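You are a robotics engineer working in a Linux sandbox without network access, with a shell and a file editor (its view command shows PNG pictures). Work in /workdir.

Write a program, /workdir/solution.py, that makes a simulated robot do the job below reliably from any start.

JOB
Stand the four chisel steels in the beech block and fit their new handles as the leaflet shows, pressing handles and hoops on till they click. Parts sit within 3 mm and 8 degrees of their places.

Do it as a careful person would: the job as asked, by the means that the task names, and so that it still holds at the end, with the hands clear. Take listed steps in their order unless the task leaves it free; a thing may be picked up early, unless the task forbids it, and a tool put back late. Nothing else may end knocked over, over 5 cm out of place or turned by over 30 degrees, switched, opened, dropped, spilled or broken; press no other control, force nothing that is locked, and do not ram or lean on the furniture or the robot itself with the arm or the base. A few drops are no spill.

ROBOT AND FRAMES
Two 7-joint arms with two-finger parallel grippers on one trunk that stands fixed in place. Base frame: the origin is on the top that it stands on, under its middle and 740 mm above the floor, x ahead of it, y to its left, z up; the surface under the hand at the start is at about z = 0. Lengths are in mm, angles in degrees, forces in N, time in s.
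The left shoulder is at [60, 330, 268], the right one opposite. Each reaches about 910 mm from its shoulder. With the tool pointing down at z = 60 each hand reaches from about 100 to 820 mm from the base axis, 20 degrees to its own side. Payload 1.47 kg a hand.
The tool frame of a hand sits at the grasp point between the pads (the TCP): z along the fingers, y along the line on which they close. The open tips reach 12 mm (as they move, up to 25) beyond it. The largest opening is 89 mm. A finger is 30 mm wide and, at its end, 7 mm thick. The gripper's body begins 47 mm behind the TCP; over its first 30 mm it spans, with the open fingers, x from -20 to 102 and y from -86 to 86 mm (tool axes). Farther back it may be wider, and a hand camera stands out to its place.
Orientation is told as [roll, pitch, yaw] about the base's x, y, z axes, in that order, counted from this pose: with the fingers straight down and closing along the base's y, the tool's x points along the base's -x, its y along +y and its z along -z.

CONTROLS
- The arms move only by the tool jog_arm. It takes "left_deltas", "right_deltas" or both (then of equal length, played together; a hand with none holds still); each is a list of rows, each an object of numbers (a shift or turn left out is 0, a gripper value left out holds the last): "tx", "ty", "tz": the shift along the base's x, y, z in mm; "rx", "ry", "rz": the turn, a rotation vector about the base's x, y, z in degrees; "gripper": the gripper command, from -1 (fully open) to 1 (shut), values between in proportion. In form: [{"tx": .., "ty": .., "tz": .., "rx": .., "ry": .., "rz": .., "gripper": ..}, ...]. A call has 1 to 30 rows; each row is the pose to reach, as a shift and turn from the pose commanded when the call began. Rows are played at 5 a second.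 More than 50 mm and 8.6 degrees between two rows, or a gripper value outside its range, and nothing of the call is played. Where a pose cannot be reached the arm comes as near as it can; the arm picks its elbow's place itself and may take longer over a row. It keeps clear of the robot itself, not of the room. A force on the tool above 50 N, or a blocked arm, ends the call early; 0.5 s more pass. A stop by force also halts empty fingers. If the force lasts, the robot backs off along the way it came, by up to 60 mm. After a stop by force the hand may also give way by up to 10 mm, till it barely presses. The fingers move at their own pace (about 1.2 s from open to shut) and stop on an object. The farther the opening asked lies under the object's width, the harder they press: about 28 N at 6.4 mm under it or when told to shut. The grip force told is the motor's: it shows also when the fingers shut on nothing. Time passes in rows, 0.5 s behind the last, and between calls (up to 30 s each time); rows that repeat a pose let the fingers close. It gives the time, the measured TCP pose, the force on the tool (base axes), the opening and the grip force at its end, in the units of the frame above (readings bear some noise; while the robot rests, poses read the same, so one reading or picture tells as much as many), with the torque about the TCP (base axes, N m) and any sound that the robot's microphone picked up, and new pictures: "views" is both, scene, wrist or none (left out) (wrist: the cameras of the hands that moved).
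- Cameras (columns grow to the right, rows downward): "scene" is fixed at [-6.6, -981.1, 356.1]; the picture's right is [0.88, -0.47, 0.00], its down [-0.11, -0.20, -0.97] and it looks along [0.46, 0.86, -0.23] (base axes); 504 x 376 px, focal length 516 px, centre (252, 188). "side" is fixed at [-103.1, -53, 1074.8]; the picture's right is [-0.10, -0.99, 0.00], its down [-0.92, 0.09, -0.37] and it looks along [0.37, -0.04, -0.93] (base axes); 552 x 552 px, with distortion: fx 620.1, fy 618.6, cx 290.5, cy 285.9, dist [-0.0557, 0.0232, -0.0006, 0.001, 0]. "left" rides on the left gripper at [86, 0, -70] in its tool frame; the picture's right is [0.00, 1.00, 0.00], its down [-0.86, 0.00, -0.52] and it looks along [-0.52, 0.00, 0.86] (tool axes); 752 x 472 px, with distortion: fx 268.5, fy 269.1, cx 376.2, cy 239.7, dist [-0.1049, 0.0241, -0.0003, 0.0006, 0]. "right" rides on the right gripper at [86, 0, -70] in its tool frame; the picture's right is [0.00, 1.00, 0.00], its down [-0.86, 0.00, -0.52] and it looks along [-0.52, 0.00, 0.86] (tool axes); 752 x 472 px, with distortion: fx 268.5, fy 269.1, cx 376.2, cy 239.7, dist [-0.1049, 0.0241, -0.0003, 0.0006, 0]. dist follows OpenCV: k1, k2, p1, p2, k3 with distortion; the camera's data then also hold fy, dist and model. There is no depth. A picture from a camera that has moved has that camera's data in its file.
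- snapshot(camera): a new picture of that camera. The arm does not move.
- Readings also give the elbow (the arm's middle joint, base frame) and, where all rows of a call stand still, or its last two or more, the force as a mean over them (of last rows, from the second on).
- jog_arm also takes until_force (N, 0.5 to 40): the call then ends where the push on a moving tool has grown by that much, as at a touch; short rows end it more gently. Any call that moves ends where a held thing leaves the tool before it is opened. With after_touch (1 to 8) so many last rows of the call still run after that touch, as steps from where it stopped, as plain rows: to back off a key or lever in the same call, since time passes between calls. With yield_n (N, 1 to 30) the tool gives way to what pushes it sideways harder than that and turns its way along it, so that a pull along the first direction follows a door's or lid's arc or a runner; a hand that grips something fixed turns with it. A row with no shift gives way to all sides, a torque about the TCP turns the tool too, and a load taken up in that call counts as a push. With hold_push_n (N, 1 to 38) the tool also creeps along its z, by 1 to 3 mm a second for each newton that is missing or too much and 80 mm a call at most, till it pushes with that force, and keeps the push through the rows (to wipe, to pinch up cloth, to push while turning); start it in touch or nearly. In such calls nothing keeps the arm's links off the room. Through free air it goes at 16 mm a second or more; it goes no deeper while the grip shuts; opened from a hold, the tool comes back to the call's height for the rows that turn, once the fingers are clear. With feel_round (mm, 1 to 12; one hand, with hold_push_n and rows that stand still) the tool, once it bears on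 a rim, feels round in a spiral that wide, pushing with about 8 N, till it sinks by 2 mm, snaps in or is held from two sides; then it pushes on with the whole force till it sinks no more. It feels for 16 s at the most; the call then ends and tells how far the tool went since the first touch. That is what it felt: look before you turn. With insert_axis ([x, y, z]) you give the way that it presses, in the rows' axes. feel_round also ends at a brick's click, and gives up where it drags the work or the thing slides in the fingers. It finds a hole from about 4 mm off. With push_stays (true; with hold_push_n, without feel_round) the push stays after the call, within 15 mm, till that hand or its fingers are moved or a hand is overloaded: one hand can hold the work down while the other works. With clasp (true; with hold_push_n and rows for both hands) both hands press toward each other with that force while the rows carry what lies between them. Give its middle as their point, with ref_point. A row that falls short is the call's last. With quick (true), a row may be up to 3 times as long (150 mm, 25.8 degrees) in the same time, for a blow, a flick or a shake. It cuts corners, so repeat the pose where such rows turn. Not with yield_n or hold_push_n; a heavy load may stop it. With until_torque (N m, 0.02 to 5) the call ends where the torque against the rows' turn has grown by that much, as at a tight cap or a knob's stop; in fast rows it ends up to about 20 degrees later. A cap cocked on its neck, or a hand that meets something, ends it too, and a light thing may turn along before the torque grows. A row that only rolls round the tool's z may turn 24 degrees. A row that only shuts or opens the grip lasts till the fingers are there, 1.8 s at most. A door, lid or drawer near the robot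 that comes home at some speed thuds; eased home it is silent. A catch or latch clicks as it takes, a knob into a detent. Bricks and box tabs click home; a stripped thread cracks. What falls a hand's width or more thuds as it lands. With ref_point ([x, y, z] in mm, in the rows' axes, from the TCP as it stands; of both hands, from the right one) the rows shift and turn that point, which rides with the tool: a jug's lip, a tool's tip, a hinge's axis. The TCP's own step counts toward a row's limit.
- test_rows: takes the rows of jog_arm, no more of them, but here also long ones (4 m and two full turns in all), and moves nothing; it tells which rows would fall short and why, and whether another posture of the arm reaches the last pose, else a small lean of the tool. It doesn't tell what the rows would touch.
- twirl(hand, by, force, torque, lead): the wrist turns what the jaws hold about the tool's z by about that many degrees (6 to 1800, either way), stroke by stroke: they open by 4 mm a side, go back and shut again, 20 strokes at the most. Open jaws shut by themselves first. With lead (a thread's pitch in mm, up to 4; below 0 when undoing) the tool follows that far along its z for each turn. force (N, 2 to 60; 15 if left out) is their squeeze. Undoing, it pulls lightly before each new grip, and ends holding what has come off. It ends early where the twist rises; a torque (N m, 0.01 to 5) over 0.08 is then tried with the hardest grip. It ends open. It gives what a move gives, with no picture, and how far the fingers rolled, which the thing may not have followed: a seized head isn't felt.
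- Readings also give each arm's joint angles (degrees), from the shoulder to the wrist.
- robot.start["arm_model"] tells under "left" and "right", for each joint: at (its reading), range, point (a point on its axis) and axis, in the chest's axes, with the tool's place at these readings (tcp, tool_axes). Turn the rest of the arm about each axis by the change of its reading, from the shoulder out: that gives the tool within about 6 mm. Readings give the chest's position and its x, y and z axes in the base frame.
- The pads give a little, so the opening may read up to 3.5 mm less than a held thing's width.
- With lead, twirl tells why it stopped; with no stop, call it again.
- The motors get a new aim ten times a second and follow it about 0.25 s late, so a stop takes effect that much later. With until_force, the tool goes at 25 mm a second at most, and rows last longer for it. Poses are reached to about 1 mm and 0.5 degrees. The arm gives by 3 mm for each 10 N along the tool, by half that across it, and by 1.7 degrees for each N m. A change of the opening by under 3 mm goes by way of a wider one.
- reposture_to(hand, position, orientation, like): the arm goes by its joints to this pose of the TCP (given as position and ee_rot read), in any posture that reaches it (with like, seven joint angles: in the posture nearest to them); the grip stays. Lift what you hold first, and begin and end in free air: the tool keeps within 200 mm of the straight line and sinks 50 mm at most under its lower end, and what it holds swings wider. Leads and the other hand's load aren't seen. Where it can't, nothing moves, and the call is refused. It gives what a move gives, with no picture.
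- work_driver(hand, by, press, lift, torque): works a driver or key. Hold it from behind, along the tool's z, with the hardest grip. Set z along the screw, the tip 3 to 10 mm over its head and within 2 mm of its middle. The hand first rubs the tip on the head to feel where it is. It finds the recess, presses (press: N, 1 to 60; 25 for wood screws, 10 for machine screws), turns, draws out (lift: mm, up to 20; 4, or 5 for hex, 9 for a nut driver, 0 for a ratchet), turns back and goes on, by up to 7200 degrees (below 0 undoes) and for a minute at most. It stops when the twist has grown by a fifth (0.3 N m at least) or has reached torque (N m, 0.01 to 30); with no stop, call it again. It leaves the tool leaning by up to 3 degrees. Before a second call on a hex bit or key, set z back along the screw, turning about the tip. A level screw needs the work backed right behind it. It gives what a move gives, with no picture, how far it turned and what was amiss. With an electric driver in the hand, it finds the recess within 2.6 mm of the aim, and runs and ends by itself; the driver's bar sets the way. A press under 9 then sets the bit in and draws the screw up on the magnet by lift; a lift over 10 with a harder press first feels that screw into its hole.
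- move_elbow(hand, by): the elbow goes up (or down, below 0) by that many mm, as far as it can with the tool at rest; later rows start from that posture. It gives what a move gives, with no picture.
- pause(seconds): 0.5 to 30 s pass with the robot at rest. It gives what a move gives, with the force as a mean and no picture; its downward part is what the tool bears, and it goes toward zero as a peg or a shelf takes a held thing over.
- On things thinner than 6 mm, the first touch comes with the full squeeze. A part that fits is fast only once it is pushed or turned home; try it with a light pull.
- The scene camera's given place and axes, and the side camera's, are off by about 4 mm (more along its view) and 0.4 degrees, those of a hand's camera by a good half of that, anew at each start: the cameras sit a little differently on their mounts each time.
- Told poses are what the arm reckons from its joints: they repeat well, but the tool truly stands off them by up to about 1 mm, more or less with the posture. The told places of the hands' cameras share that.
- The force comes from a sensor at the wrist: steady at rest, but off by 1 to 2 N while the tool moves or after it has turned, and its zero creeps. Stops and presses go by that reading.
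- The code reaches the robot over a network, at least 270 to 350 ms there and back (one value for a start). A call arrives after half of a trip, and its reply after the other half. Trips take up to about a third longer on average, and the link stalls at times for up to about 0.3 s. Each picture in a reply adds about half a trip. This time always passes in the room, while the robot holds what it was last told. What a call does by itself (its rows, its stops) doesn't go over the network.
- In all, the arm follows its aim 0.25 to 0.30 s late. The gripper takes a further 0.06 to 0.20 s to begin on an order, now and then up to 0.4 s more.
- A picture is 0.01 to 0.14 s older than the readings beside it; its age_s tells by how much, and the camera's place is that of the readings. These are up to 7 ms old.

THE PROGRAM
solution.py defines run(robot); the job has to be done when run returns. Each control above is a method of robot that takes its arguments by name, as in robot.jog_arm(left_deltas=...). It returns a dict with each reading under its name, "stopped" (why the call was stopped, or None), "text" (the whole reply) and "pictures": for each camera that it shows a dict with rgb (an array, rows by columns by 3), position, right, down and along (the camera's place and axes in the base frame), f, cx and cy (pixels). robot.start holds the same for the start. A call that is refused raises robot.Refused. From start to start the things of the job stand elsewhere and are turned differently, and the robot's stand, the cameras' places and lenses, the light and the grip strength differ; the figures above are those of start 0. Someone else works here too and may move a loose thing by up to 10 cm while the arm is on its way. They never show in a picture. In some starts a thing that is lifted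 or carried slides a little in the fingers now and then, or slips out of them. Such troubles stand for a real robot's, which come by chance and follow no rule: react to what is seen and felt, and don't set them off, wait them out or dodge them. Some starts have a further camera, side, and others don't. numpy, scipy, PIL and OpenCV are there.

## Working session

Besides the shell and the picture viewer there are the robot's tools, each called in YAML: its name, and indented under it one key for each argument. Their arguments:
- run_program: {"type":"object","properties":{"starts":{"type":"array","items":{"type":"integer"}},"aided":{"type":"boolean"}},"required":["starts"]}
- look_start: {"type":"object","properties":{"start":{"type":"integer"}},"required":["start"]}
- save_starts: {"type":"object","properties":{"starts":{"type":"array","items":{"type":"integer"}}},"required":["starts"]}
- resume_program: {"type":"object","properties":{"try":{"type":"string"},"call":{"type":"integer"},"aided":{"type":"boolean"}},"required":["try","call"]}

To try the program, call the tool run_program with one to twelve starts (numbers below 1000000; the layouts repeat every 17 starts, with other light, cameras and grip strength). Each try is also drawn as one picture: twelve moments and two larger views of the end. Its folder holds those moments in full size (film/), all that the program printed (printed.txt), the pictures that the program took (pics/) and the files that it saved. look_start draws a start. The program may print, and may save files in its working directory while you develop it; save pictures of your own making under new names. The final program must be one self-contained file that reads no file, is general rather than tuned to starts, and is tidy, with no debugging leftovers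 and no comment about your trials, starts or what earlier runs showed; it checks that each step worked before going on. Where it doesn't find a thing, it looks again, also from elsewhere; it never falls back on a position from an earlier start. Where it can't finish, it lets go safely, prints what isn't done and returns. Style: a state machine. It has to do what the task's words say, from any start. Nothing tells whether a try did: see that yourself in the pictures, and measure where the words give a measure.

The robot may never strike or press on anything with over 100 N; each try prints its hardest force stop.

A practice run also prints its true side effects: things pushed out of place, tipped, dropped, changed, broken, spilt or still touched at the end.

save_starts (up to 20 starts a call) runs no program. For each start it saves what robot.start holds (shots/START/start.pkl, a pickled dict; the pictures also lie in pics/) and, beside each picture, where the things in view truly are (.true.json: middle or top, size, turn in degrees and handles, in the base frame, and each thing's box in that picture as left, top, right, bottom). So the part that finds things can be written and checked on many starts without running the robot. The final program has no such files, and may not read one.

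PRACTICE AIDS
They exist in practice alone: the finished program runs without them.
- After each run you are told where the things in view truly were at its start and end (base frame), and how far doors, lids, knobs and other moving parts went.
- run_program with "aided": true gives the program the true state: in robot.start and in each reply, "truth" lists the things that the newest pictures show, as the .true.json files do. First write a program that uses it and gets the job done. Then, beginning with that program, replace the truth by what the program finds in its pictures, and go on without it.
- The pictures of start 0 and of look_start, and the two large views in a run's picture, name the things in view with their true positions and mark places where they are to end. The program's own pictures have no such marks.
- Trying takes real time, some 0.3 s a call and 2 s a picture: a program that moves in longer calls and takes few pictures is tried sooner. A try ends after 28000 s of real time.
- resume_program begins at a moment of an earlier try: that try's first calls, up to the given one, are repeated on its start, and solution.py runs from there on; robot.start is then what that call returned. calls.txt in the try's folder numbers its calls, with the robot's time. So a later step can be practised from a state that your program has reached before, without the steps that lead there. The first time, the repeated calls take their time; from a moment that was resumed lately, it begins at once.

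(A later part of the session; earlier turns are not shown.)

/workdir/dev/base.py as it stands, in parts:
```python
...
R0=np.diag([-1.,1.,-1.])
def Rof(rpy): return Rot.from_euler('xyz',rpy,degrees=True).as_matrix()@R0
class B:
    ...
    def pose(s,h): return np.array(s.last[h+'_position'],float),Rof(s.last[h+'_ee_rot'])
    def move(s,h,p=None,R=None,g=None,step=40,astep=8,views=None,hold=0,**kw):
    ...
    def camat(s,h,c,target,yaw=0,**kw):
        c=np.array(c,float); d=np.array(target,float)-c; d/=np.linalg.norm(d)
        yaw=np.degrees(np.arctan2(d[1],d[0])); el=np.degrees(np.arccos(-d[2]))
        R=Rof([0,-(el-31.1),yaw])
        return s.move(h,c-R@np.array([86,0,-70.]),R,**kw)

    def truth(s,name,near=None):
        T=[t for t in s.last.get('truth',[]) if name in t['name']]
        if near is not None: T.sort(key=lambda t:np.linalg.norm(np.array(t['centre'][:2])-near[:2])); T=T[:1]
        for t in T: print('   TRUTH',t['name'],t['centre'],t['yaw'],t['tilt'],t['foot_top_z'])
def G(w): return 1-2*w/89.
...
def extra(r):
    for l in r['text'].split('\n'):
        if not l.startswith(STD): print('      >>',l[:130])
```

```bash
cd /workdir; R=$(ls -d runs/* | tail -1); cut -c1-170 $R/printed.txt
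```

```text
l [260. 520. 400.] at [260.4, 519.8, 399.8] [-0.2, -0.2, 0.0] F [0.0, -0.1, 0.1] w 44.8 0.1 t 42.4 J [  67  -78  -31  113  -45  133 -154]
r [ 220. -319.  260.] at [219.6, -318.9, 259.3] [-0.2, -0.2, 0.1] F [-0.2, 0.1, 0.0] w 54.8 0.0 t 44.2 J [  39  -75  -18  157  -18   97 -148]
r [ 220. -319.  105.] at [219.3, -319.2, 240.5] [0.0, 0.0, -2.5] F [0.1, -0.1, 0.1] w 54.8 0.0 t 45.3 J [  38  -76  -20  160  -19   95 -146]
      >> right hand out of reach, approached as far as the arm can: row 1 (row 1: the arm would meet the robot's body; short by 19.0 mm and
r [ 219.3 -319.2  240.5] at [219.3, -319.0, 240.4] [0.0, 0.0, -2.4] F [0.1, -0.1, 0.1] w 0.0 22.5 t 48.0 J [  38  -76  -20  160  -19   95 -146]
r [ 220. -319.  300.] at [220.0, -318.7, 300.1] [-0.1, -0.2, -0.2] F [0.4, -0.1, -0.1] w 0.0 22.8 t 49.3 J [  41  -72  -17  150  -16  101 -148]
r [335. 117. 300.] at [334.7, 116.4, 299.1] [-0.1, -0.1, -0.2] F [0.0, 0.1, -0.3] w 0.0 22.4 t 52.8 J [  56    9    3   94   -1   77 -121]
r [335. 117. 272.] at [335.2, 116.6, 271.5] [-0.1, -0.1, -0.2] F [0.2, -0.2, -0.2] w 0.0 22.6 t 54.3 J [  56    9    3   99   -1   72 -121]
   TRUTH ash handle [220.0, -319.0, 69.0] -129.0 0 [12.0, 127.0]
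   TRUTH narrow chisel steel [336.0, 117.0, 100.0] -90.0 1 [28.0, 172.0]
r [335. 117. 220.] at [335.0, 116.5, 219.6] [-0.1, -0.1, -0.2] F [0.1, 0.2, -0.4] w 0.0 22.9 t 57.6 J [  55   11    4  105   -1   64 -121]
   TRUTH ash handle [220.0, -319.0, 69.0] -129.0 0 [12.0, 127.0]
r [335. 117. 218.] at [334.7, 116.2, 217.5] [-0.1, -0.1, -0.2] F [-0.1, -0.1, 0.2] w 0.0 22.6 t 58.9 J [  55   11    4  105   -1   64 -121]
   TRUTH ash handle [220.0, -319.0, 69.0] -129.0 0 [12.0, 127.0]
r [335. 117. 216.] at [334.9, 116.3, 215.5] [-0.1, -0.1, -0.2] F [0.0, 0.2, 0.0] w 0.0 22.7 t 60.2 J [  55   11    4  106   -1   64 -121]
   TRUTH ash handle [220.0, -319.0, 69.0] -129.0 0 [12.0, 127.0]
r [335. 117. 214.] at [334.6, 116.4, 213.5] [0.0, -0.1, -0.2] F [-0.2, 0.5, 0.0] w 0.0 22.8 t 61.5 J [  55   11    4  106   -1   63 -121]
   TRUTH ash handle [220.0, -319.0, 69.0] -129.0 0 [12.0, 127.0]
r [335. 117. 212.] at [334.9, 116.4, 211.4] [0.0, -0.1, -0.2] F [0.0, 0.1, 0.2] w 0.0 23.3 t 62.8 J [  55   11    4  106   -1   63 -121]
   TRUTH ash handle [220.0, -319.0, 69.0] -129.0 0 [12.0, 127.0]
r [335. 117. 210.] at [334.7, 116.4, 209.4] [0.0, -0.1, -0.2] F [-0.3, 0.2, -0.2] w 0.0 23.5 t 64.1 J [  55   11    4  106   -1   63 -121]
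   TRUTH ash handle [220.0, -319.0, 69.0] -129.0 0 [12.0, 127.0]
r [335. 117. 208.] at [334.9, 116.4, 207.4] [-0.1, -0.1, -0.2] F [-0.3, 0.3, -0.2] w 0.0 22.8 t 65.4 J [  55   11    4  106   -1   62 -121]
   TRUTH ash handle [220.0, -319.0, 69.0] -129.0 0 [12.0, 127.0]
r [335. 117. 206.] at [334.9, 116.5, 205.3] [-0.1, -0.1, -0.2] F [-0.1, 0.1, 0.0] w 0.0 22.6 t 66.7 J [  55   12    4  107   -1   62 -121]
   TRUTH ash handle [220.0, -319.0, 69.0] -129.0 0 [12.0, 127.0]
r [335. 117. 204.] at [335.1, 116.7, 203.3] [-0.1, -0.1, -0.2] F [-0.3, -0.2, -0.2] w 0.0 22.7 t 68.0 J [  55   12    4  107   -1   62 -121]
   TRUTH ash handle [220.0, -319.0, 69.0] -129.0 0 [12.0, 127.0]
r [335.  117.  203.3] at [335.2, 116.7, 203.5] [0.0, -0.1, -0.2] F [-0.4, 0.2, -0.3] w 0.0 23.0 t 69.4 J [  55   12    4  107   -1   62 -121]
   TRUTH ash handle [220.0, -319.0, 69.0] -129.0 0 [12.0, 127.0]
r [335.  117.  206.5] at [335.1, 116.8, 206.5] [0.0, -0.1, -0.2] F [-0.2, 0.0, -0.1] w 0.0 22.4 t 70.7 J [  55   11    4  106   -1   62 -121]
   TRUTH ash handle [220.0, -319.0, 69.0] -129.0 0 [12.0, 127.0]
   TRUTH narrow chisel steel [336.0, 117.0, 100.0] -90.0 1 [28.0, 172.0]
r [335.  117.  206.5] at [335.1, 116.8, 206.5] [0.0, -0.1, -0.2] F [-0.3, 0.0, -0.3] w 60.0 0.0 t 72.8 J [  55   11    4  106   -1   62 -121]
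   TRUTH ash handle [220.0, -319.0, 69.0] -129.0 0 [12.0, 127.0]
r [335. 117. 330.] at [334.6, 116.4, 329.3] [0.0, -0.1, -0.2] F [-0.2, 0.3, -0.6] w 60.0 0.0 t 74.5 J [  54    9    5   89   -1   82 -121]
r [ 437. -376.  330.] at [436.9, -376.9, 329.9] [0.0, -0.1, -0.2] F [-0.4, 0.3, -0.2] w 45.2 0.1 t 78.4 J [  34  -24  -33  119  -13   81 -175]
r [ 437. -376.  100.] at [436.5, -375.9, 99.5] [0.0, 0.1, -0.2] F [-0.6, 0.5, 0.0] w 45.2 0.1 t 80.5 J [  58  -11  -65  145  -15   40 -175]
r [ 437.  -376.    38.7] at [437.0, -376.1, 38.3] [0.0, -0.1, -0.2] F [0.1, -0.4, 0.4] w 45.2 0.1 t 83.9 J [ 103  -15 -113  147  -28   30 -166]
r [ 437.  -376.    38.7] at [436.6, -376.4, 38.2] [-0.1, -0.1, -0.2] F [-0.1, -0.3, 0.1] w 27.2 28.2 t 85.6 J [ 103  -15 -113  147  -28   30 -166]
r [ 437. -376.  310.] at [436.2, -376.5, 309.7] [-0.1, -0.1, -0.2] F [0.3, -0.1, -0.3] w 27.2 28.0 t 87.9 J [  56  -34  -49  122  -25   82 -164]
r [335. 117. 310.] at [335.3, 117.2, 310.1] [0.0, -0.1, -0.2] F [0.3, -0.2, 0.4] w 27.2 28.3 t 91.3 J [  74    9  -18   92    3   78 -123]
r [335. 117. 295.] at [334.2, 116.7, 294.7] [0.0, -0.1, -0.2] F [0.3, -0.1, -0.2] w 27.2 27.8 t 92.9 J [  74    9  -17   95    3   76 -123]
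   TRUTH steel hoop [335.0, 117.0, 275.0] -7.0 0 [268.0, 281.0]
   TRUTH ash handle [220.0, -319.0, 69.0] -129.0 0 [12.0, 127.0]
r [ 182.  -462.9  290. ] at [181.7, -463.3, 289.3] [-0.1, -0.1, -0.2] F [0.5, 0.0, -0.2] w 27.2 27.8 t 97.5 J [  48  -96  -29  144  -37  127 -152]
   TRUTH steel hoop [339.0, -198.0, 18.0] -80.0 0 [12.0, 25.0]
r [ 182.  -462.9  250. ] at [181.7, -463.3, 250.0] [-0.1, -0.1, -0.3] F [0.2, 0.0, 0.1] w 27.2 27.5 t 101.2 J [  46 -103  -33  151  -41  126 -152]
   TRUTH steel hoop [339.0, -198.0, 18.0] -80.0 0 [12.0, 25.0]
r [ 182.  -462.9  248. ] at [181.9, -463.1, 247.9] [0.0, -0.1, -0.2] F [-0.1, 0.1, -0.1] w 27.2 27.8 t 102.5 J [  46 -103  -33  151  -41  126 -152]
   TRUTH steel hoop [339.0, -198.0, 18.0] -80.0 0 [12.0, 25.0]
r [ 182.  -462.9  246. ] at [181.6, -463.2, 246.0] [-0.1, -0.1, -0.2] F [-0.1, 0.1, 0.3] w 27.2 28.0 t 103.8 J [  47 -104  -33  151  -42  127 -152]
   TRUTH steel hoop [339.0, -198.0, 18.0] -80.0 0 [12.0, 25.0]
r [ 182.  -462.9  244. ] at [181.6, -463.4, 243.6] [-0.1, -0.1, -0.2] F [-0.2, 0.0, 0.4] w 27.2 28.0 t 105.1 J [  47 -104  -33  152  -42  127 -152]
   TRUTH steel hoop [339.0, -198.0, 18.0] -80.0 0 [12.0, 25.0]
r [ 182.  -462.9  242. ] at [181.8, -463.4, 241.6] [0.0, -0.1, -0.2] F [-0.2, -0.2, 0.2] w 27.2 27.8 t 106.4 J [  47 -105  -33  152  -42  127 -152]
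   TRUTH steel hoop [339.0, -198.0, 18.0] -80.0 0 [12.0, 25.0]
r [ 182.  -462.9  240. ] at [181.8, -463.2, 239.6] [0.0, -0.1, -0.2] F [0.0, -0.1, 0.4] w 27.2 27.7 t 107.8 J [  46 -105  -34  152  -42  127 -152]
   TRUTH steel hoop [339.0, -198.0, 18.0] -80.0 0 [12.0, 25.0]
r [ 182.  -462.9  238. ] at [181.6, -463.4, 237.3] [-0.1, -0.1, -0.2] F [0.0, 0.1, 0.0] w 27.2 28.4 t 109.1 J [  46 -106  -34  153  -42  127 -152]
   TRUTH steel hoop [339.0, -198.0, 18.0] -80.0 0 [12.0, 25.0]
r [ 182.  -462.9  236. ] at [181.7, -463.4, 235.3] [-0.1, -0.1, -0.3] F [-0.2, 0.1, 0.0] w 27.2 28.5 t 110.4 J [  46 -106  -34  153  -43  127 -152]
   TRUTH steel hoop [339.0, -198.0, 18.0] -80.0 0 [12.0, 25.0]
r [ 182.  -462.9  234. ] at [181.7, -463.4, 234.1] [-0.1, -0.1, -0.2] F [-0.1, 0.5, 0.3] w 27.2 28.5 t 111.7 J [  46 -106  -34  153  -43  127 -152]
   TRUTH steel hoop [339.0, -198.0, 18.0] -80.0 0 [12.0, 25.0]
r [ 182.  -462.9  234.1] at [181.7, -463.4, 234.2] [-0.1, -0.1, -0.2] F [-0.2, 0.3, 0.3] w 27.2 27.4 t 113.1 J [  46 -106  -34  153  -43  127 -152]
r [ 182.  -462.9  234.1] at [181.7, -463.5, 234.1] [-0.1, -0.1, -0.2] F [-0.4, 0.1, 0.6] w 60.4 0.2 t 114.8 J [  46 -106  -34  153  -43  127 -152]
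      >> heard: thud
   TRUTH steel hoop [339.0, -198.0, 18.0] -80.0 0 [12.0, 25.0]
r [335. 117. 330.] at [334.3, 117.1, 330.0] [-0.1, -0.1, -0.2] F [-0.3, -0.3, 0.1] w 60.4 0.0 t 119.1 J [  82   10  -26   89    4   82 -124]
r [250. 117. 330.] at [249.6, 116.2, 329.5] [0.0, -0.2, -0.2] F [0.0, 0.1, 0.7] w 60.4 0.1 t 120.7 J [  87    1  -20   99    0   80 -113]
r [294.8 112.4 259.5] at [294.7, 111.7, 259.0] [-0.1, -44.0, 6.5] F [-0.1, -0.1, 0.6] w 60.4 0.1 t 122.8 J [ 88  -5 -11 127 -54  55 -78]
```

```bash
cd /workdir; cat >> dev/base.py <<'E'
def repo(b,h,p,rpy,like=None):
    try:
        kw={} if like is None else dict(like=like)
        b.last=b.r.reposture_to(hand=h,position=p,orientation=rpy,**kw)
        b.cmd[h]=(np.array(p,float),Rof(rpy)); L=b.last
        print('REPO',h,p,rpy,like,'at',L[h+'_position'],L[h+'_ee_rot'],'t',L['t'],'J',L[h+'_joint angles']); extra(L)
    except b.r.Refused as e: print('REFUSED',e)
E
cat dev/base.py > solution.py; cat >> solution.py <<'E'
def run(robot):
    b=B(robot); L='left'
    S=np.array([335,117.])
    def P(z,d=(0,0)): return [S[0]+d[0],S[1]+d[1],z]
    repo(b,'right',[260,-640,420],[0,0,-90],[-50,-30,0,120,0,90,-140])
    b.move(L,[250,-200,260],R0,g=G(55))
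    b.move(L,[220,-319,190],Rof([0,0,-60]))
    b.move(L,[220,-319,105])
    b.move(L,g=1)
    assert b.last[L+'_gripper_width']>20
    b.move(L,[220,-319,190])
    b.move(L,[240,-220,260])
    b.move(L,[240,0,300],R0)
    b.move(L,P(300))
    b.move(L,P(272),hold=2,views='wrist'); b.truth('ash'); b.truth('narrow')
    b.move(L,P(220),step=5,until_force=3); b.truth('ash')
    z=b.cmd[L][0][2]
    for d in (2,4,6,8,10,12,14):
        b.move(L,P(z-d),hold=1); b.truth('ash')
    b.move(L,P(b.pose(L)[0][2]),hold=1); b.truth('ash')
    b.move(L,P(b.pose(L)[0][2]+3),hold=1); b.truth('ash'); b.truth('narrow')
    b.move(L,g=G(60)); b.truth('ash')
    b.move(L,P(330),views='wrist')
    b.move(L,[339,-198,310],Rof([0,0,90]),g=G(45))
    b.move(L,[339,-198,100])
    b.move(L,[339,-198,38.7],until_force=5)
    b.move(L,g=1)
    assert b.last[L+'_gripper_width']>20
    b.move(L,[339,-198,310])
    b.move(L,P(310),R0)
    b.move(L,P(295),hold=2,views='wrist'); b.truth('hoop',S); b.truth('ash')
    t=[t for t in b.last['truth'] if 'ash' in t['name']][0]
    hp=min([t for t in b.last['truth'] if 'hoop' in t['name']],key=lambda t:-t['centre'][2])
    d=(np.array(t['centre'][:2])-S)*1.33-(np.array(hp['centre'][:2])-S)
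    assert np.abs(d).max()<10
    b.move(L,P(290,d),hold=2); b.truth('hoop',S)
    b.move(L,P(250,d),step=3,until_force=3); b.truth('hoop',S)
    z=b.cmd[L][0][2]
    for k in (2,4,6,8,10,12,14,16):
        b.move(L,P(z-k,d),hold=1); b.truth('hoop',S)
    b.move(L,P(b.pose(L)[0][2],d),hold=1)
    b.move(L,g=G(60),views='wrist'); b.truth('hoop',S)
    b.move(L,P(330),views='wrist')
    b.move(L,[250,117,330])
    b.camat(L,[185,100,250],[335,117,210],views='wrist')
E
```

```text
(no output)
```

resume_program:
  try: "runs/006_start4"
  call: 20
  aided: true

```text
start 4: the program crashed; ended at 49 s after 5 calls; force stops 0; side effects: none; picture: runs/009_start4/film.png
truly, at the start (base frame, mm): narrow chisel steel middle [469.0, 235.0, 88.0], turned -90.0 degrees; brass ferrule middle [388.0, 358.0, 20.0], turned 153.0 degrees; medium chisel steel middle [389.0, 315.0, 88.0], turned -90.0 degrees; brass ferrule middle [466.0, 17.0, 20.0], turned -176.0 degrees; wide chisel steel middle [469.0, 315.0, 88.0], turned -90.0 degrees; brass ferrule middle [340.0, 263.0, 20.0], turned -130.0 degrees; broadest chisel steel middle [423.0, 187.0, 19.0], turned 170.0 degrees; brass ferrule middle [235.0, 259.0, 20.0], turned 131.0 degrees; ash handle middle [220.0, -319.0, 69.0], turned -129.0 degrees; steel hoop middle [339.0, -198.0, 18.0], turned -80.0 degrees; boxwood handle middle [247.0, -133.0, 69.0], turned 15.0 degrees; steel hoop middle [437.0, -376.0, 18.0], turned -7.0 degrees; stained handle middle [232.0, -49.0, 69.0], turned -98.0 degrees; steel hoop middle [445.0, -251.0, 18.0], turned -56.0 degrees; walnut handle middle [462.0, -74.0, 69.0], turned 121.0 degrees; steel hoop middle [252.0, -397.0, 14.0], turned 73.0 degrees
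truly, at the end (base frame, mm): narrow chisel steel middle [336.0, 117.0, 100.0], turned -90.0 degrees; brass ferrule middle [388.0, 358.0, 20.0], turned 153.0 degrees; medium chisel steel middle [389.0, 315.0, 88.0], turned -90.0 degrees; brass ferrule middle [466.0, 17.0, 20.0], turned -176.0 degrees; wide chisel steel middle [469.0, 315.0, 88.0], turned -90.0 degrees; brass ferrule middle [340.0, 263.0, 20.0], turned -130.0 degrees; broadest chisel steel middle [423.0, 187.0, 19.0], turned 170.0 degrees; brass ferrule middle [336.0, 117.0, 148.0], turned 131.0 degrees; ash handle middle [220.0, -319.0, 69.0], turned -129.0 degrees; steel hoop middle [339.0, -198.0, 18.0], turned -80.0 degrees; boxwood handle middle [247.0, -133.0, 69.0], turned 15.0 degrees; steel hoop middle [437.0, -376.0, 18.0], turned -7.0 degrees; stained handle middle [232.0, -49.0, 69.0], turned -98.0 degrees; steel hoop middle [445.0, -251.0, 18.0], turned -56.0 degrees; walnut handle middle [462.0, -74.0, 69.0], turned 121.0 degrees; steel hoop middle [252.0, -397.0, 14.0], turned 73.0 degrees
REPO right [260, -640, 420] [0, 0, -90] [-50, -30, 0, 120, 0, 90, -140] at [260.6, -640.0, 420.2] [0.0, 0.1, -90.2] t 41.9 J [-36.5, -19.1, -15.9, 103.6, -5.1, 94.9, -141.8]
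l [ 250. -200.  260.] at [250.3, -200.2, 259.9] [0.3, 0.1, 0.0] F [0.3, -0.3, 0.3] w 54.8 0.1 t 44.7 J [ 110   25  -50   89   19   76 -122]
l [ 220. -319.  190.] at [245.0, -220.7, 247.6] [0.3, 0.2, -10.1] F [0.4, 0.0, 0.0] w 54.8 0.0 t 46.0 J [ 107   28  -46   85   20   76 -131]
      >> left hand out of reach, approached as far as the arm can: row 2 (row 2: the arm would meet the other arm; short by 11.0 mm and 5.0
l [ 220. -319.  105.] at [245.0, -220.5, 247.7] [0.2, 0.2, -10.1] F [0.4, 0.2, 0.0] w 54.8 0.0 t 47.1 J [ 107   28  -46   85   20   76 -131]
      >> left hand out of reach, approached as far as the arm can: row 1 (row 1: the arm would meet the other arm; short by 35.0 mm and 0.0
l [ 245.  -220.5  247.7] at [245.0, -220.5, 247.7] [0.2, 0.2, -10.1] F [0.5, 0.2, 0.0] w 0.0 22.7 t 49.1 J [ 107   28  -46   85   20   76 -131]
Traceback (most recent call last):
  File "solution.py", line 66, in run
    assert b.last[L+'_gripper_width']>20
           ^^^^^^^^^^^^^^^^^^^^^^^^^^^^^
AssertionError
```

```bash
cd /workdir; R=$(ls -d runs/* | tail -1); cut -c1-150 $R/printed.txt
```

```text
REPO right [260, -640, 420] [0, 0, -90] [-50, -30, 0, 120, 0, 90, -140] at [260.6, -640.0, 420.2] [0.0, 0.1, -90.2] t 41.9 J [-36.5, -19.1, -15.9, 103
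l [ 250. -200.  260.] at [250.3, -200.2, 259.9] [0.3, 0.1, 0.0] F [0.3, -0.3, 0.3] w 54.8 0.1 t 44.7 J [ 110   25  -50   89   19   76 -122]
l [ 220. -319.  190.] at [245.0, -220.7, 247.6] [0.3, 0.2, -10.1] F [0.4, 0.0, 0.0] w 54.8 0.0 t 46.0 J [ 107   28  -46   85   20   76 -131]
      >> left hand out of reach, approached as far as the arm can: row 2 (row 2: the arm would meet the other arm; short by 11.0 mm and 5.0
l [ 220. -319.  105.] at [245.0, -220.5, 247.7] [0.2, 0.2, -10.1] F [0.4, 0.2, 0.0] w 54.8 0.0 t 47.1 J [ 107   28  -46   85   20   76 -131]
      >> left hand out of reach, approached as far as the arm can: row 1 (row 1: the arm would meet the other arm; short by 35.0 mm and 0.0
l [ 245.  -220.5  247.7] at [245.0, -220.5, 247.7] [0.2, 0.2, -10.1] F [0.5, 0.2, 0.0] w 0.0 22.7 t 49.1 J [ 107   28  -46   85   20   76 -131]
Traceback (most recent call last):
  File "solution.py", line 66, in run
    assert b.last[L+'_gripper_width']>20
           ^^^^^^^^^^^^^^^^^^^^^^^^^^^^^
AssertionError
```

```bash
cd /workdir; cat dev/base.py > solution.py; cat >> solution.py <<'E'
def run(robot):
    b=B(robot); L='left'
    S=np.array([335,17.])
    def P(z,d=(0,0)): return [S[0]+d[0],S[1]+d[1],z]
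    repo(b,'right',[260,-640,420],[0,0,-90],[-50,-30,0,120,0,90,-140])
    b.move(L,[470.5,135,230],g=G(35))
    b.move(L,[470.5,135,157])
    b.move(L,g=1,hold=0)
    b.move(L,[470.5,135,230])
    b.move(L,P(230))
    b.move(L,P(150),step=5,until_force=5); b.truth('narrow')
    b.move(L,g=G(45)); b.truth('narrow')
    b.move(L,P(260))
    b.move(L,[283,252,200])
    b.move(L,[283,252,40])
    b.move(L,g=1)
    b.move(L,[283,252,230])
    b.move(L,P(230))
    b.move(L,P(150),step=5,until_force=5); b.truth('ferr',S)
    b.move(L,g=G(55)); b.truth('ferr',S)
    b.move(L,P(260))
    b.move(L,[461,-72,260])
    b.move(L,[461,-72,105])
    b.move(L,g=1)
    assert b.last[L+'_gripper_width']>20
    b.move(L,[461,-72,300])
    b.move(L,P(300))
    b.move(L,P(272),hold=2); b.truth('ash'); b.truth('narrow')
    b.move(L,P(220),step=5,until_force=3); b.truth('ash')
    z=b.cmd[L][0][2]
    for d in (2,4,6,8,10,12,14):
        b.move(L,P(z-d),hold=1); b.truth('ash')
    b.move(L,P(b.pose(L)[0][2]),hold=1); b.truth('ash')
    b.move(L,P(b.pose(L)[0][2]+3),hold=1); b.truth('ash'); b.truth('narrow')
    b.move(L,g=G(60)); b.truth('ash')
    b.move(L,P(330),views='wrist')
    b.move(L,[418,-179,290],Rof([0,0,90]),g=G(45))
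    b.move(L,[418,-179,100])
    b.move(L,[418,-179,38.7],until_force=5)
    b.move(L,g=1)
    assert b.last[L+'_gripper_width']>20
    b.move(L,[418,-179,300])
    b.move(L,P(310),R0)
    b.move(L,P(295),hold=2,views='wrist'); b.truth('hoop',S); b.truth('ash')
    t=[t for t in b.last['truth'] if 'ash' in t['name']][0]
    hp=min([t for t in b.last['truth'] if 'hoop' in t['name']],key=lambda t:-t['centre'][2])
    d=(np.array(t['centre'][:2])-S)*1.33-(np.array(hp['centre'][:2])-S)
    assert np.abs(d).max()<10
    b.move(L,P(290,d),hold=2); b.truth('hoop',S)
    b.move(L,P(250,d),step=3,until_force=3); b.truth('hoop',S)
    z=b.cmd[L][0][2]
    for k in (2,4,6,8,10,12,14,16):
        b.move(L,P(z-k,d),hold=1); b.truth('hoop',S)
    b.move(L,P(b.pose(L)[0][2],d),hold=1)
    b.move(L,g=G(60),views='wrist'); b.truth('hoop',S)
    b.move(L,P(330),views='wrist')
    b.move(L,[250,17,330])
    b.camat(L,[185,0,250],[335,17,210],views='wrist')
E
```

```text
(no output)
```

run_program:
  starts: [10]
  aided: true

```text
start 10: the program ran to its end; ended at 107 s after 57 calls; force stops 0; side effects: none; picture: runs/010_start10/film.png
truly, at the start (base frame, mm): narrow chisel steel middle [471.0, 135.0, 88.0], turned -90.0 degrees; brass ferrule middle [283.0, 252.0, 20.0], turned -26.0 degrees; medium chisel steel middle [391.0, 215.0, 88.0], turned -90.0 degrees; brass ferrule middle [530.0, 298.0, 11.0], turned -53.0 degrees; wide chisel steel middle [471.0, 215.0, 88.0], turned -90.0 degrees; brass ferrule middle [344.0, 165.0, 20.0], turned 178.0 degrees; broadest chisel steel middle [457.0, 272.0, 19.0], turned 70.0 degrees; brass ferrule middle [227.0, -107.0, 20.0], turned 174.0 degrees; ash handle middle [461.0, -72.0, 69.0], turned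 -42.0 degrees; steel hoop middle [117.0, -199.0, 6.0], turned -2.0 degrees; boxwood handle middle [531.0, -418.0, 57.0], turned -19.0 degrees; steel hoop middle [336.0, -487.0, 18.0], turned 87.0 degrees; stained handle middle [385.0, -371.0, 69.0], turned -39.0 degrees; steel hoop middle [450.0, -471.0, 18.0], turned -66.0 degrees; walnut handle middle [486.0, -290.0, 69.0], turned -179.0 degrees; steel hoop middle [418.0, -179.0, 18.0], turned -126.0 degrees
truly, at the end (base frame, mm): narrow chisel steel middle [336.0, 18.0, 100.0], turned -90.0 degrees; brass ferrule middle [338.0, 17.0, 148.0], turned -26.0 degrees; medium chisel steel middle [391.0, 215.0, 88.0], turned -90.0 degrees; brass ferrule middle [530.0, 298.0, 11.0], turned -53.0 degrees; wide chisel steel middle [471.0, 215.0, 88.0], turned -90.0 degrees; brass ferrule middle [344.0, 165.0, 20.0], turned 178.0 degrees; broadest chisel steel middle [457.0, 272.0, 19.0], turned 70.0 degrees; brass ferrule middle [227.0, -107.0, 20.0], turned 174.0 degrees; ash handle middle [339.0, 18.0, 200.0], turned -42.0 degrees; steel hoop middle [117.0, -199.0, 6.0], turned -2.0 degrees; boxwood handle middle [531.0, -418.0, 57.0], turned -19.0 degrees; steel hoop middle [336.0, -487.0, 18.0], turned 87.0 degrees; stained handle middle [385.0, -371.0, 69.0], turned -39.0 degrees; steel hoop middle [450.0, -471.0, 18.0], turned -66.0 degrees; walnut handle middle [486.0, -290.0, 69.0], turned -179.0 degrees; steel hoop middle [340.0, 18.0, 249.0], turned 147.0 degrees
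ed; the commanded pose now lies on the row's line
   TRUTH steel hoop [336.0, 17.0, 249.0] 144.0 0 [242.0, 255.0]
l [336.3  17.  267.7] at [335.9, 16.4, 269.8] [0.1, 0.0, 0.3] F [0.4, 1.3, 2.9] w 27.6 27.8 t 89.3 J [  59  -11  -10  122   -2   69 -129]
   TRUTH steel hoop [336.0, 16.0, 249.0] 144.0 0 [242.0, 255.0]
l [336.3  17.  265.7] at [336.3, 16.1, 269.7] [0.0, 0.0, 0.2] F [0.0, 1.1, 4.5] w 27.6 28.4 t 90.6 J [  59  -11  -10  122   -2   69 -129]
   TRUTH steel hoop [336.0, 15.0, 249.0] 144.0 0 [242.0, 255.0]
l [336.3  17.  263.7] at [336.7, 15.6, 269.5] [-0.2, -0.2, 0.2] F [0.1, 0.9, 7.1] w 27.6 27.4 t 91.9 J [  59  -12  -10  122   -2   69 -129]
   TRUTH steel hoop [337.0, 15.0, 249.0] 144.0 1 [242.0, 255.0]
l [336.3  17.  261.7] at [336.9, 15.1, 269.4] [-0.3, -0.2, 0.2] F [0.1, 1.1, 10.0] w 27.6 27.7 t 93.1 J [  59  -12  -10  122   -2   69 -129]
   TRUTH steel hoop [337.0, 14.0, 249.0] 144.0 1 [242.0, 255.0]
l [336.3  17.  259.7] at [337.3, 14.8, 269.0] [-0.6, -0.3, 0.2] F [0.2, 1.1, 12.8] w 27.6 27.7 t 94.4 J [  59  -12  -10  122   -2   68 -129]
   TRUTH steel hoop [338.0, 14.0, 249.0] 144.0 1 [242.0, 255.0]
l [336.3  17.  257.7] at [338.3, 14.1, 269.1] [-0.7, -0.5, 0.3] F [-0.2, 0.9, 15.1] w 27.6 27.7 t 95.6 J [  59  -12  -10  122   -2   68 -130]
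   TRUTH steel hoop [339.0, 13.0, 248.0] 145.0 1 [242.0, 255.0]
l [336.3  17.  255.7] at [338.1, 13.8, 267.6] [-0.8, -0.6, 0.2] F [0.3, 0.9, 15.7] w 27.6 27.8 t 96.9 J [  59  -12  -10  123   -2   68 -130]
   TRUTH steel hoop [339.0, 13.0, 248.0] 145.0 2 [242.0, 255.0]
l [336.3  17.  253.7] at [338.2, 13.9, 265.4] [-0.7, -0.5, 0.2] F [0.5, 1.1, 15.2] w 27.6 27.8 t 98.2 J [  59  -11  -10  123   -2   68 -130]
   TRUTH steel hoop [339.0, 13.0, 248.0] 146.0 2 [242.0, 255.0]
l [336.3  17.  265.4] at [335.6, 17.1, 265.7] [-0.4, 0.0, 0.2] F [0.2, -0.5, -1.7] w 27.6 28.3 t 99.4 J [  59  -12  -10  123   -2   68 -130]
l [336.3  17.  265.4] at [335.7, 16.5, 266.4] [0.2, 0.1, 0.2] F [0.0, 0.4, -0.1] w 59.7 0.1 t 101.0 J [  59  -11  -10  122   -2   69 -129]
   TRUTH steel hoop [340.0, 18.0, 249.0] 147.0 2 [242.0, 255.0]
l [335.  17. 330.] at [334.7, 16.9, 330.0] [0.1, 0.1, 0.2] F [-0.6, 0.0, -0.8] w 59.3 0.0 t 102.5 J [  59  -12   -9  113   -2   79 -129]
l [250.  17. 330.] at [249.5, 16.4, 330.2] [0.1, 0.1, 0.2] F [0.2, -0.1, -0.4] w 59.7 0.0 t 104.3 J [  62  -22   -2  122   -1   80 -120]
l [294.8  12.4 259.5] at [294.6, 12.2, 259.6] [0.5, -44.0, 6.1] F [1.3, 0.2, -0.3] w 59.7 0.0 t 106.5 J [ 51 -24  21 143 -43  57 -79]
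```

```bash
cd /workdir; R=$(ls -d runs/* | tail -1); cut -c1-120 $R/printed.txt | tail -n +26
```

```text
l [461. -72. 105.] at [460.8, -71.4, 104.2] [0.2, 0.0, 0.0] F [-0.3, 0.1, 0.4] w 30.8 28.7 t 42.2 J [  57   27  -14  103
l [461. -72. 300.] at [460.1, -71.5, 299.6] [0.2, 0.0, 0.1] F [-0.2, 0.5, -0.5] w 30.8 27.4 t 44.1 J [  58   19  -15   8
l [335.  17. 300.] at [335.6, 16.8, 299.2] [0.2, -0.1, 0.0] F [0.0, 0.2, -0.4] w 30.8 27.7 t 46.6 J [  61  -12  -11  118
l [335.  17. 272.] at [335.4, 17.1, 271.5] [0.2, -0.1, 0.0] F [0.2, 0.2, -0.3] w 30.8 27.6 t 48.1 J [  61  -12  -11  122
   TRUTH ash handle [336.0, 16.0, 236.0] -42.0 0 [179.0, 294.0]
   TRUTH narrow chisel steel [336.0, 17.0, 100.0] -90.0 1 [28.0, 172.0]
l [335.  17. 220.] at [335.2, 16.8, 234.7] [0.2, -0.1, 0.0] F [-0.4, 0.0, -1.6] w 30.4 28.1 t 50.9 J [  60  -10  -11  12
      >> heard: snap
      >> stopped in row 10 (left hand): the force on the tool changed by as much as was asked; the commanded pose now li
   TRUTH ash handle [335.0, 16.0, 200.0] -42.0 1 [142.0, 257.0]
l [335.   17.  232.7] at [335.6, 16.6, 234.5] [0.1, -0.1, 0.0] F [0.0, 0.1, 0.7] w 30.4 28.2 t 52.2 J [  60  -10  -11  1
   TRUTH ash handle [336.0, 16.0, 200.0] -42.0 1 [142.0, 257.0]
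l [335.   17.  230.7] at [335.4, 16.5, 234.5] [0.1, -0.2, 0.0] F [-0.1, 0.7, 5.4] w 30.4 28.2 t 53.5 J [  60  -10  -11  
   TRUTH ash handle [336.0, 16.0, 200.0] -42.0 0 [142.0, 257.0]
l [335.   17.  228.7] at [336.3, 16.5, 234.4] [0.1, -0.2, 0.0] F [0.0, 0.8, 8.7] w 30.4 27.9 t 54.8 J [  60  -10  -11  1
   TRUTH ash handle [336.0, 16.0, 199.0] -43.0 1 [142.0, 257.0]
l [335.   17.  226.7] at [336.7, 15.9, 234.4] [0.1, -0.3, 0.0] F [-0.2, 1.4, 11.7] w 30.4 27.9 t 56.0 J [  60  -10  -11 
   TRUTH ash handle [337.0, 15.0, 199.0] -43.0 1 [142.0, 257.0]
l [335.   17.  224.7] at [337.2, 15.5, 234.3] [0.0, -0.5, 0.1] F [0.1, 1.5, 14.3] w 30.4 27.9 t 57.3 J [  60  -10  -11  
   TRUTH ash handle [337.0, 15.0, 199.0] -43.0 1 [142.0, 257.0]
l [335.   17.  222.7] at [337.2, 15.2, 234.0] [-0.2, -0.5, 0.1] F [0.0, 1.9, 17.3] w 30.4 27.9 t 58.5 J [  60  -10  -11 
   TRUTH ash handle [337.0, 15.0, 199.0] -43.0 1 [142.0, 257.0]
l [335.   17.  220.7] at [337.7, 14.8, 233.8] [-0.3, -0.7, 0.1] F [0.1, 1.5, 20.0] w 30.4 28.1 t 59.8 J [  60  -10  -11 
   TRUTH ash handle [338.0, 14.0, 199.0] -43.0 2 [142.0, 257.0]
l [335.   17.  233.8] at [334.9, 16.9, 234.3] [-0.1, -0.1, 0.0] F [0.3, -0.5, -0.2] w 30.4 27.9 t 61.8 J [  60  -10  -11
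   TRUTH ash handle [335.0, 16.0, 200.0] -43.0 1 [142.0, 257.0]
l [335.   17.  237.3] at [334.9, 17.0, 236.8] [0.2, 0.0, 0.0] F [-0.2, -0.5, -1.0] w 30.4 27.8 t 63.0 J [  60  -10  -11 
   TRUTH ash handle [335.0, 17.0, 202.0] -43.0 0 [145.0, 260.0]
   TRUTH narrow chisel steel [335.0, 17.0, 103.0] -91.0 0 [31.0, 175.0]
l [335.   17.  237.3] at [334.7, 17.2, 238.0] [0.2, 0.0, 0.0] F [-0.3, 0.1, -0.4] w 60.4 0.1 t 64.7 J [  60  -10  -11  1
   TRUTH ash handle [335.0, 17.0, 200.0] -46.0 0 [142.0, 257.0]
l [335.  17. 330.] at [334.6, 17.7, 330.3] [0.2, -0.1, 0.0] F [-0.5, 0.3, 0.2] w 60.4 0.0 t 66.1 J [  60  -12  -10  113 
l [ 418. -179.  290.] at [417.6, -178.9, 291.1] [-0.3, 0.0, 90.3] F [-0.5, -0.6, -0.2] w 45.2 0.1 t 69.5 J [ 63  32 -13 
l [ 418. -179.  100.] at [418.0, -178.6, 101.1] [-0.1, 0.1, 90.2] F [-0.2, 0.2, 0.1] w 45.2 0.0 t 71.4 J [ 62  37 -10  8
l [ 418.  -179.    38.7] at [417.9, -178.4, 39.2] [0.0, 0.1, 90.1] F [-0.3, -0.1, -0.1] w 45.2 0.0 t 74.7 J [ 62  42 -10
l [ 418.  -179.    38.7] at [417.9, -178.4, 39.3] [-0.1, 0.1, 90.1] F [-0.6, 0.2, 0.5] w 27.6 27.4 t 76.3 J [ 63  42 -10
l [ 418. -179.  300.] at [417.5, -178.2, 300.9] [-0.1, 0.1, 90.2] F [-0.5, 0.1, 0.1] w 27.6 27.7 t 78.7 J [ 62  32 -11  
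l [335.  17. 310.] at [334.6, 17.9, 310.3] [0.1, 0.0, 0.2] F [0.4, 0.6, 1.0] w 27.6 28.0 t 82.1 J [  60  -12  -10  116  
l [335.  17. 295.] at [334.9, 17.9, 295.2] [-0.1, 0.1, 0.2] F [0.2, 0.1, 0.6] w 27.6 27.8 t 83.7 J [  60  -12  -10  119 
   TRUTH steel hoop [335.0, 17.0, 274.0] 144.0 0 [268.0, 280.0]
   TRUTH ash handle [336.0, 17.0, 200.0] -46.0 0 [142.0, 257.0]
l [336.3  17.  290. ] at [336.2, 17.9, 290.6] [-0.1, 0.1, 0.2] F [0.1, 0.1, 0.8] w 27.6 28.3 t 85.3 J [  60  -12  -10  1
   TRUTH steel hoop [336.0, 17.0, 269.0] 144.0 0 [263.0, 276.0]
l [336.3  17.  250. ] at [336.3, 18.0, 269.7] [-0.1, 0.1, 0.2] F [0.4, 0.0, -1.8] w 27.6 28.0 t 88.0 J [  59  -12  -10  
      >> heard: snap
      >> stopped in row 9 (left hand): the force on the tool changed by as much as was asked; the commanded pose now lie
   TRUTH steel hoop [336.0, 17.0, 249.0] 144.0 0 [242.0, 255.0]
l [336.3  17.  267.7] at [335.9, 16.4, 269.8] [0.1, 0.0, 0.3] F [0.4, 1.3, 2.9] w 27.6 27.8 t 89.3 J [  59  -11  -10  12
   TRUTH steel hoop [336.0, 16.0, 249.0] 144.0 0 [242.0, 255.0]
l [336.3  17.  265.7] at [336.3, 16.1, 269.7] [0.0, 0.0, 0.2] F [0.0, 1.1, 4.5] w 27.6 28.4 t 90.6 J [  59  -11  -10  12
   TRUTH steel hoop [336.0, 15.0, 249.0] 144.0 0 [242.0, 255.0]
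l [336.3  17.  263.7] at [336.7, 15.6, 269.5] [-0.2, -0.2, 0.2] F [0.1, 0.9, 7.1] w 27.6 27.4 t 91.9 J [  59  -12  -10  
   TRUTH steel hoop [337.0, 15.0, 249.0] 144.0 1 [242.0, 255.0]
l [336.3  17.  261.7] at [336.9, 15.1, 269.4] [-0.3, -0.2, 0.2] F [0.1, 1.1, 10.0] w 27.6 27.7 t 93.1 J [  59  -12  -10 
   TRUTH steel hoop [337.0, 14.0, 249.0] 144.0 1 [242.0, 255.0]
l [336.3  17.  259.7] at [337.3, 14.8, 269.0] [-0.6, -0.3, 0.2] F [0.2, 1.1, 12.8] w 27.6 27.7 t 94.4 J [  59  -12  -10 
   TRUTH steel hoop [338.0, 14.0, 249.0] 144.0 1 [242.0, 255.0]
l [336.3  17.  257.7] at [338.3, 14.1, 269.1] [-0.7, -0.5, 0.3] F [-0.2, 0.9, 15.1] w 27.6 27.7 t 95.6 J [  59  -12  -10
   TRUTH steel hoop [339.0, 13.0, 248.0] 145.0 1 [242.0, 255.0]
l [336.3  17.  255.7] at [338.1, 13.8, 267.6] [-0.8, -0.6, 0.2] F [0.3, 0.9, 15.7] w 27.6 27.8 t 96.9 J [  59  -12  -10 
   TRUTH steel hoop [339.0, 13.0, 248.0] 145.0 2 [242.0, 255.0]
l [336.3  17.  253.7] at [338.2, 13.9, 265.4] [-0.7, -0.5, 0.2] F [0.5, 1.1, 15.2] w 27.6 27.8 t 98.2 J [  59  -11  -10 
   TRUTH steel hoop [339.0, 13.0, 248.0] 146.0 2 [242.0, 255.0]
l [336.3  17.  265.4] at [335.6, 17.1, 265.7] [-0.4, 0.0, 0.2] F [0.2, -0.5, -1.7] w 27.6 28.3 t 99.4 J [  59  -12  -10 
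l [336.3  17.  265.4] at [335.7, 16.5, 266.4] [0.2, 0.1, 0.2] F [0.0, 0.4, -0.1] w 59.7 0.1 t 101.0 J [  59  -11  -10  1
   TRUTH steel hoop [340.0, 18.0, 249.0] 147.0 2 [242.0, 255.0]
l [335.  17. 330.] at [334.7, 16.9, 330.0] [0.1, 0.1, 0.2] F [-0.6, 0.0, -0.8] w 59.3 0.0 t 102.5 J [  59  -12   -9  113
l [250.  17. 330.] at [249.5, 16.4, 330.2] [0.1, 0.1, 0.2] F [0.2, -0.1, -0.4] w 59.7 0.0 t 104.3 J [  62  -22   -2  122
l [294.8  12.4 259.5] at [294.6, 12.2, 259.6] [0.5, -44.0, 6.1] F [1.3, 0.2, -0.3] w 59.7 0.0 t 106.5 J [ 51 -24  21 143
```

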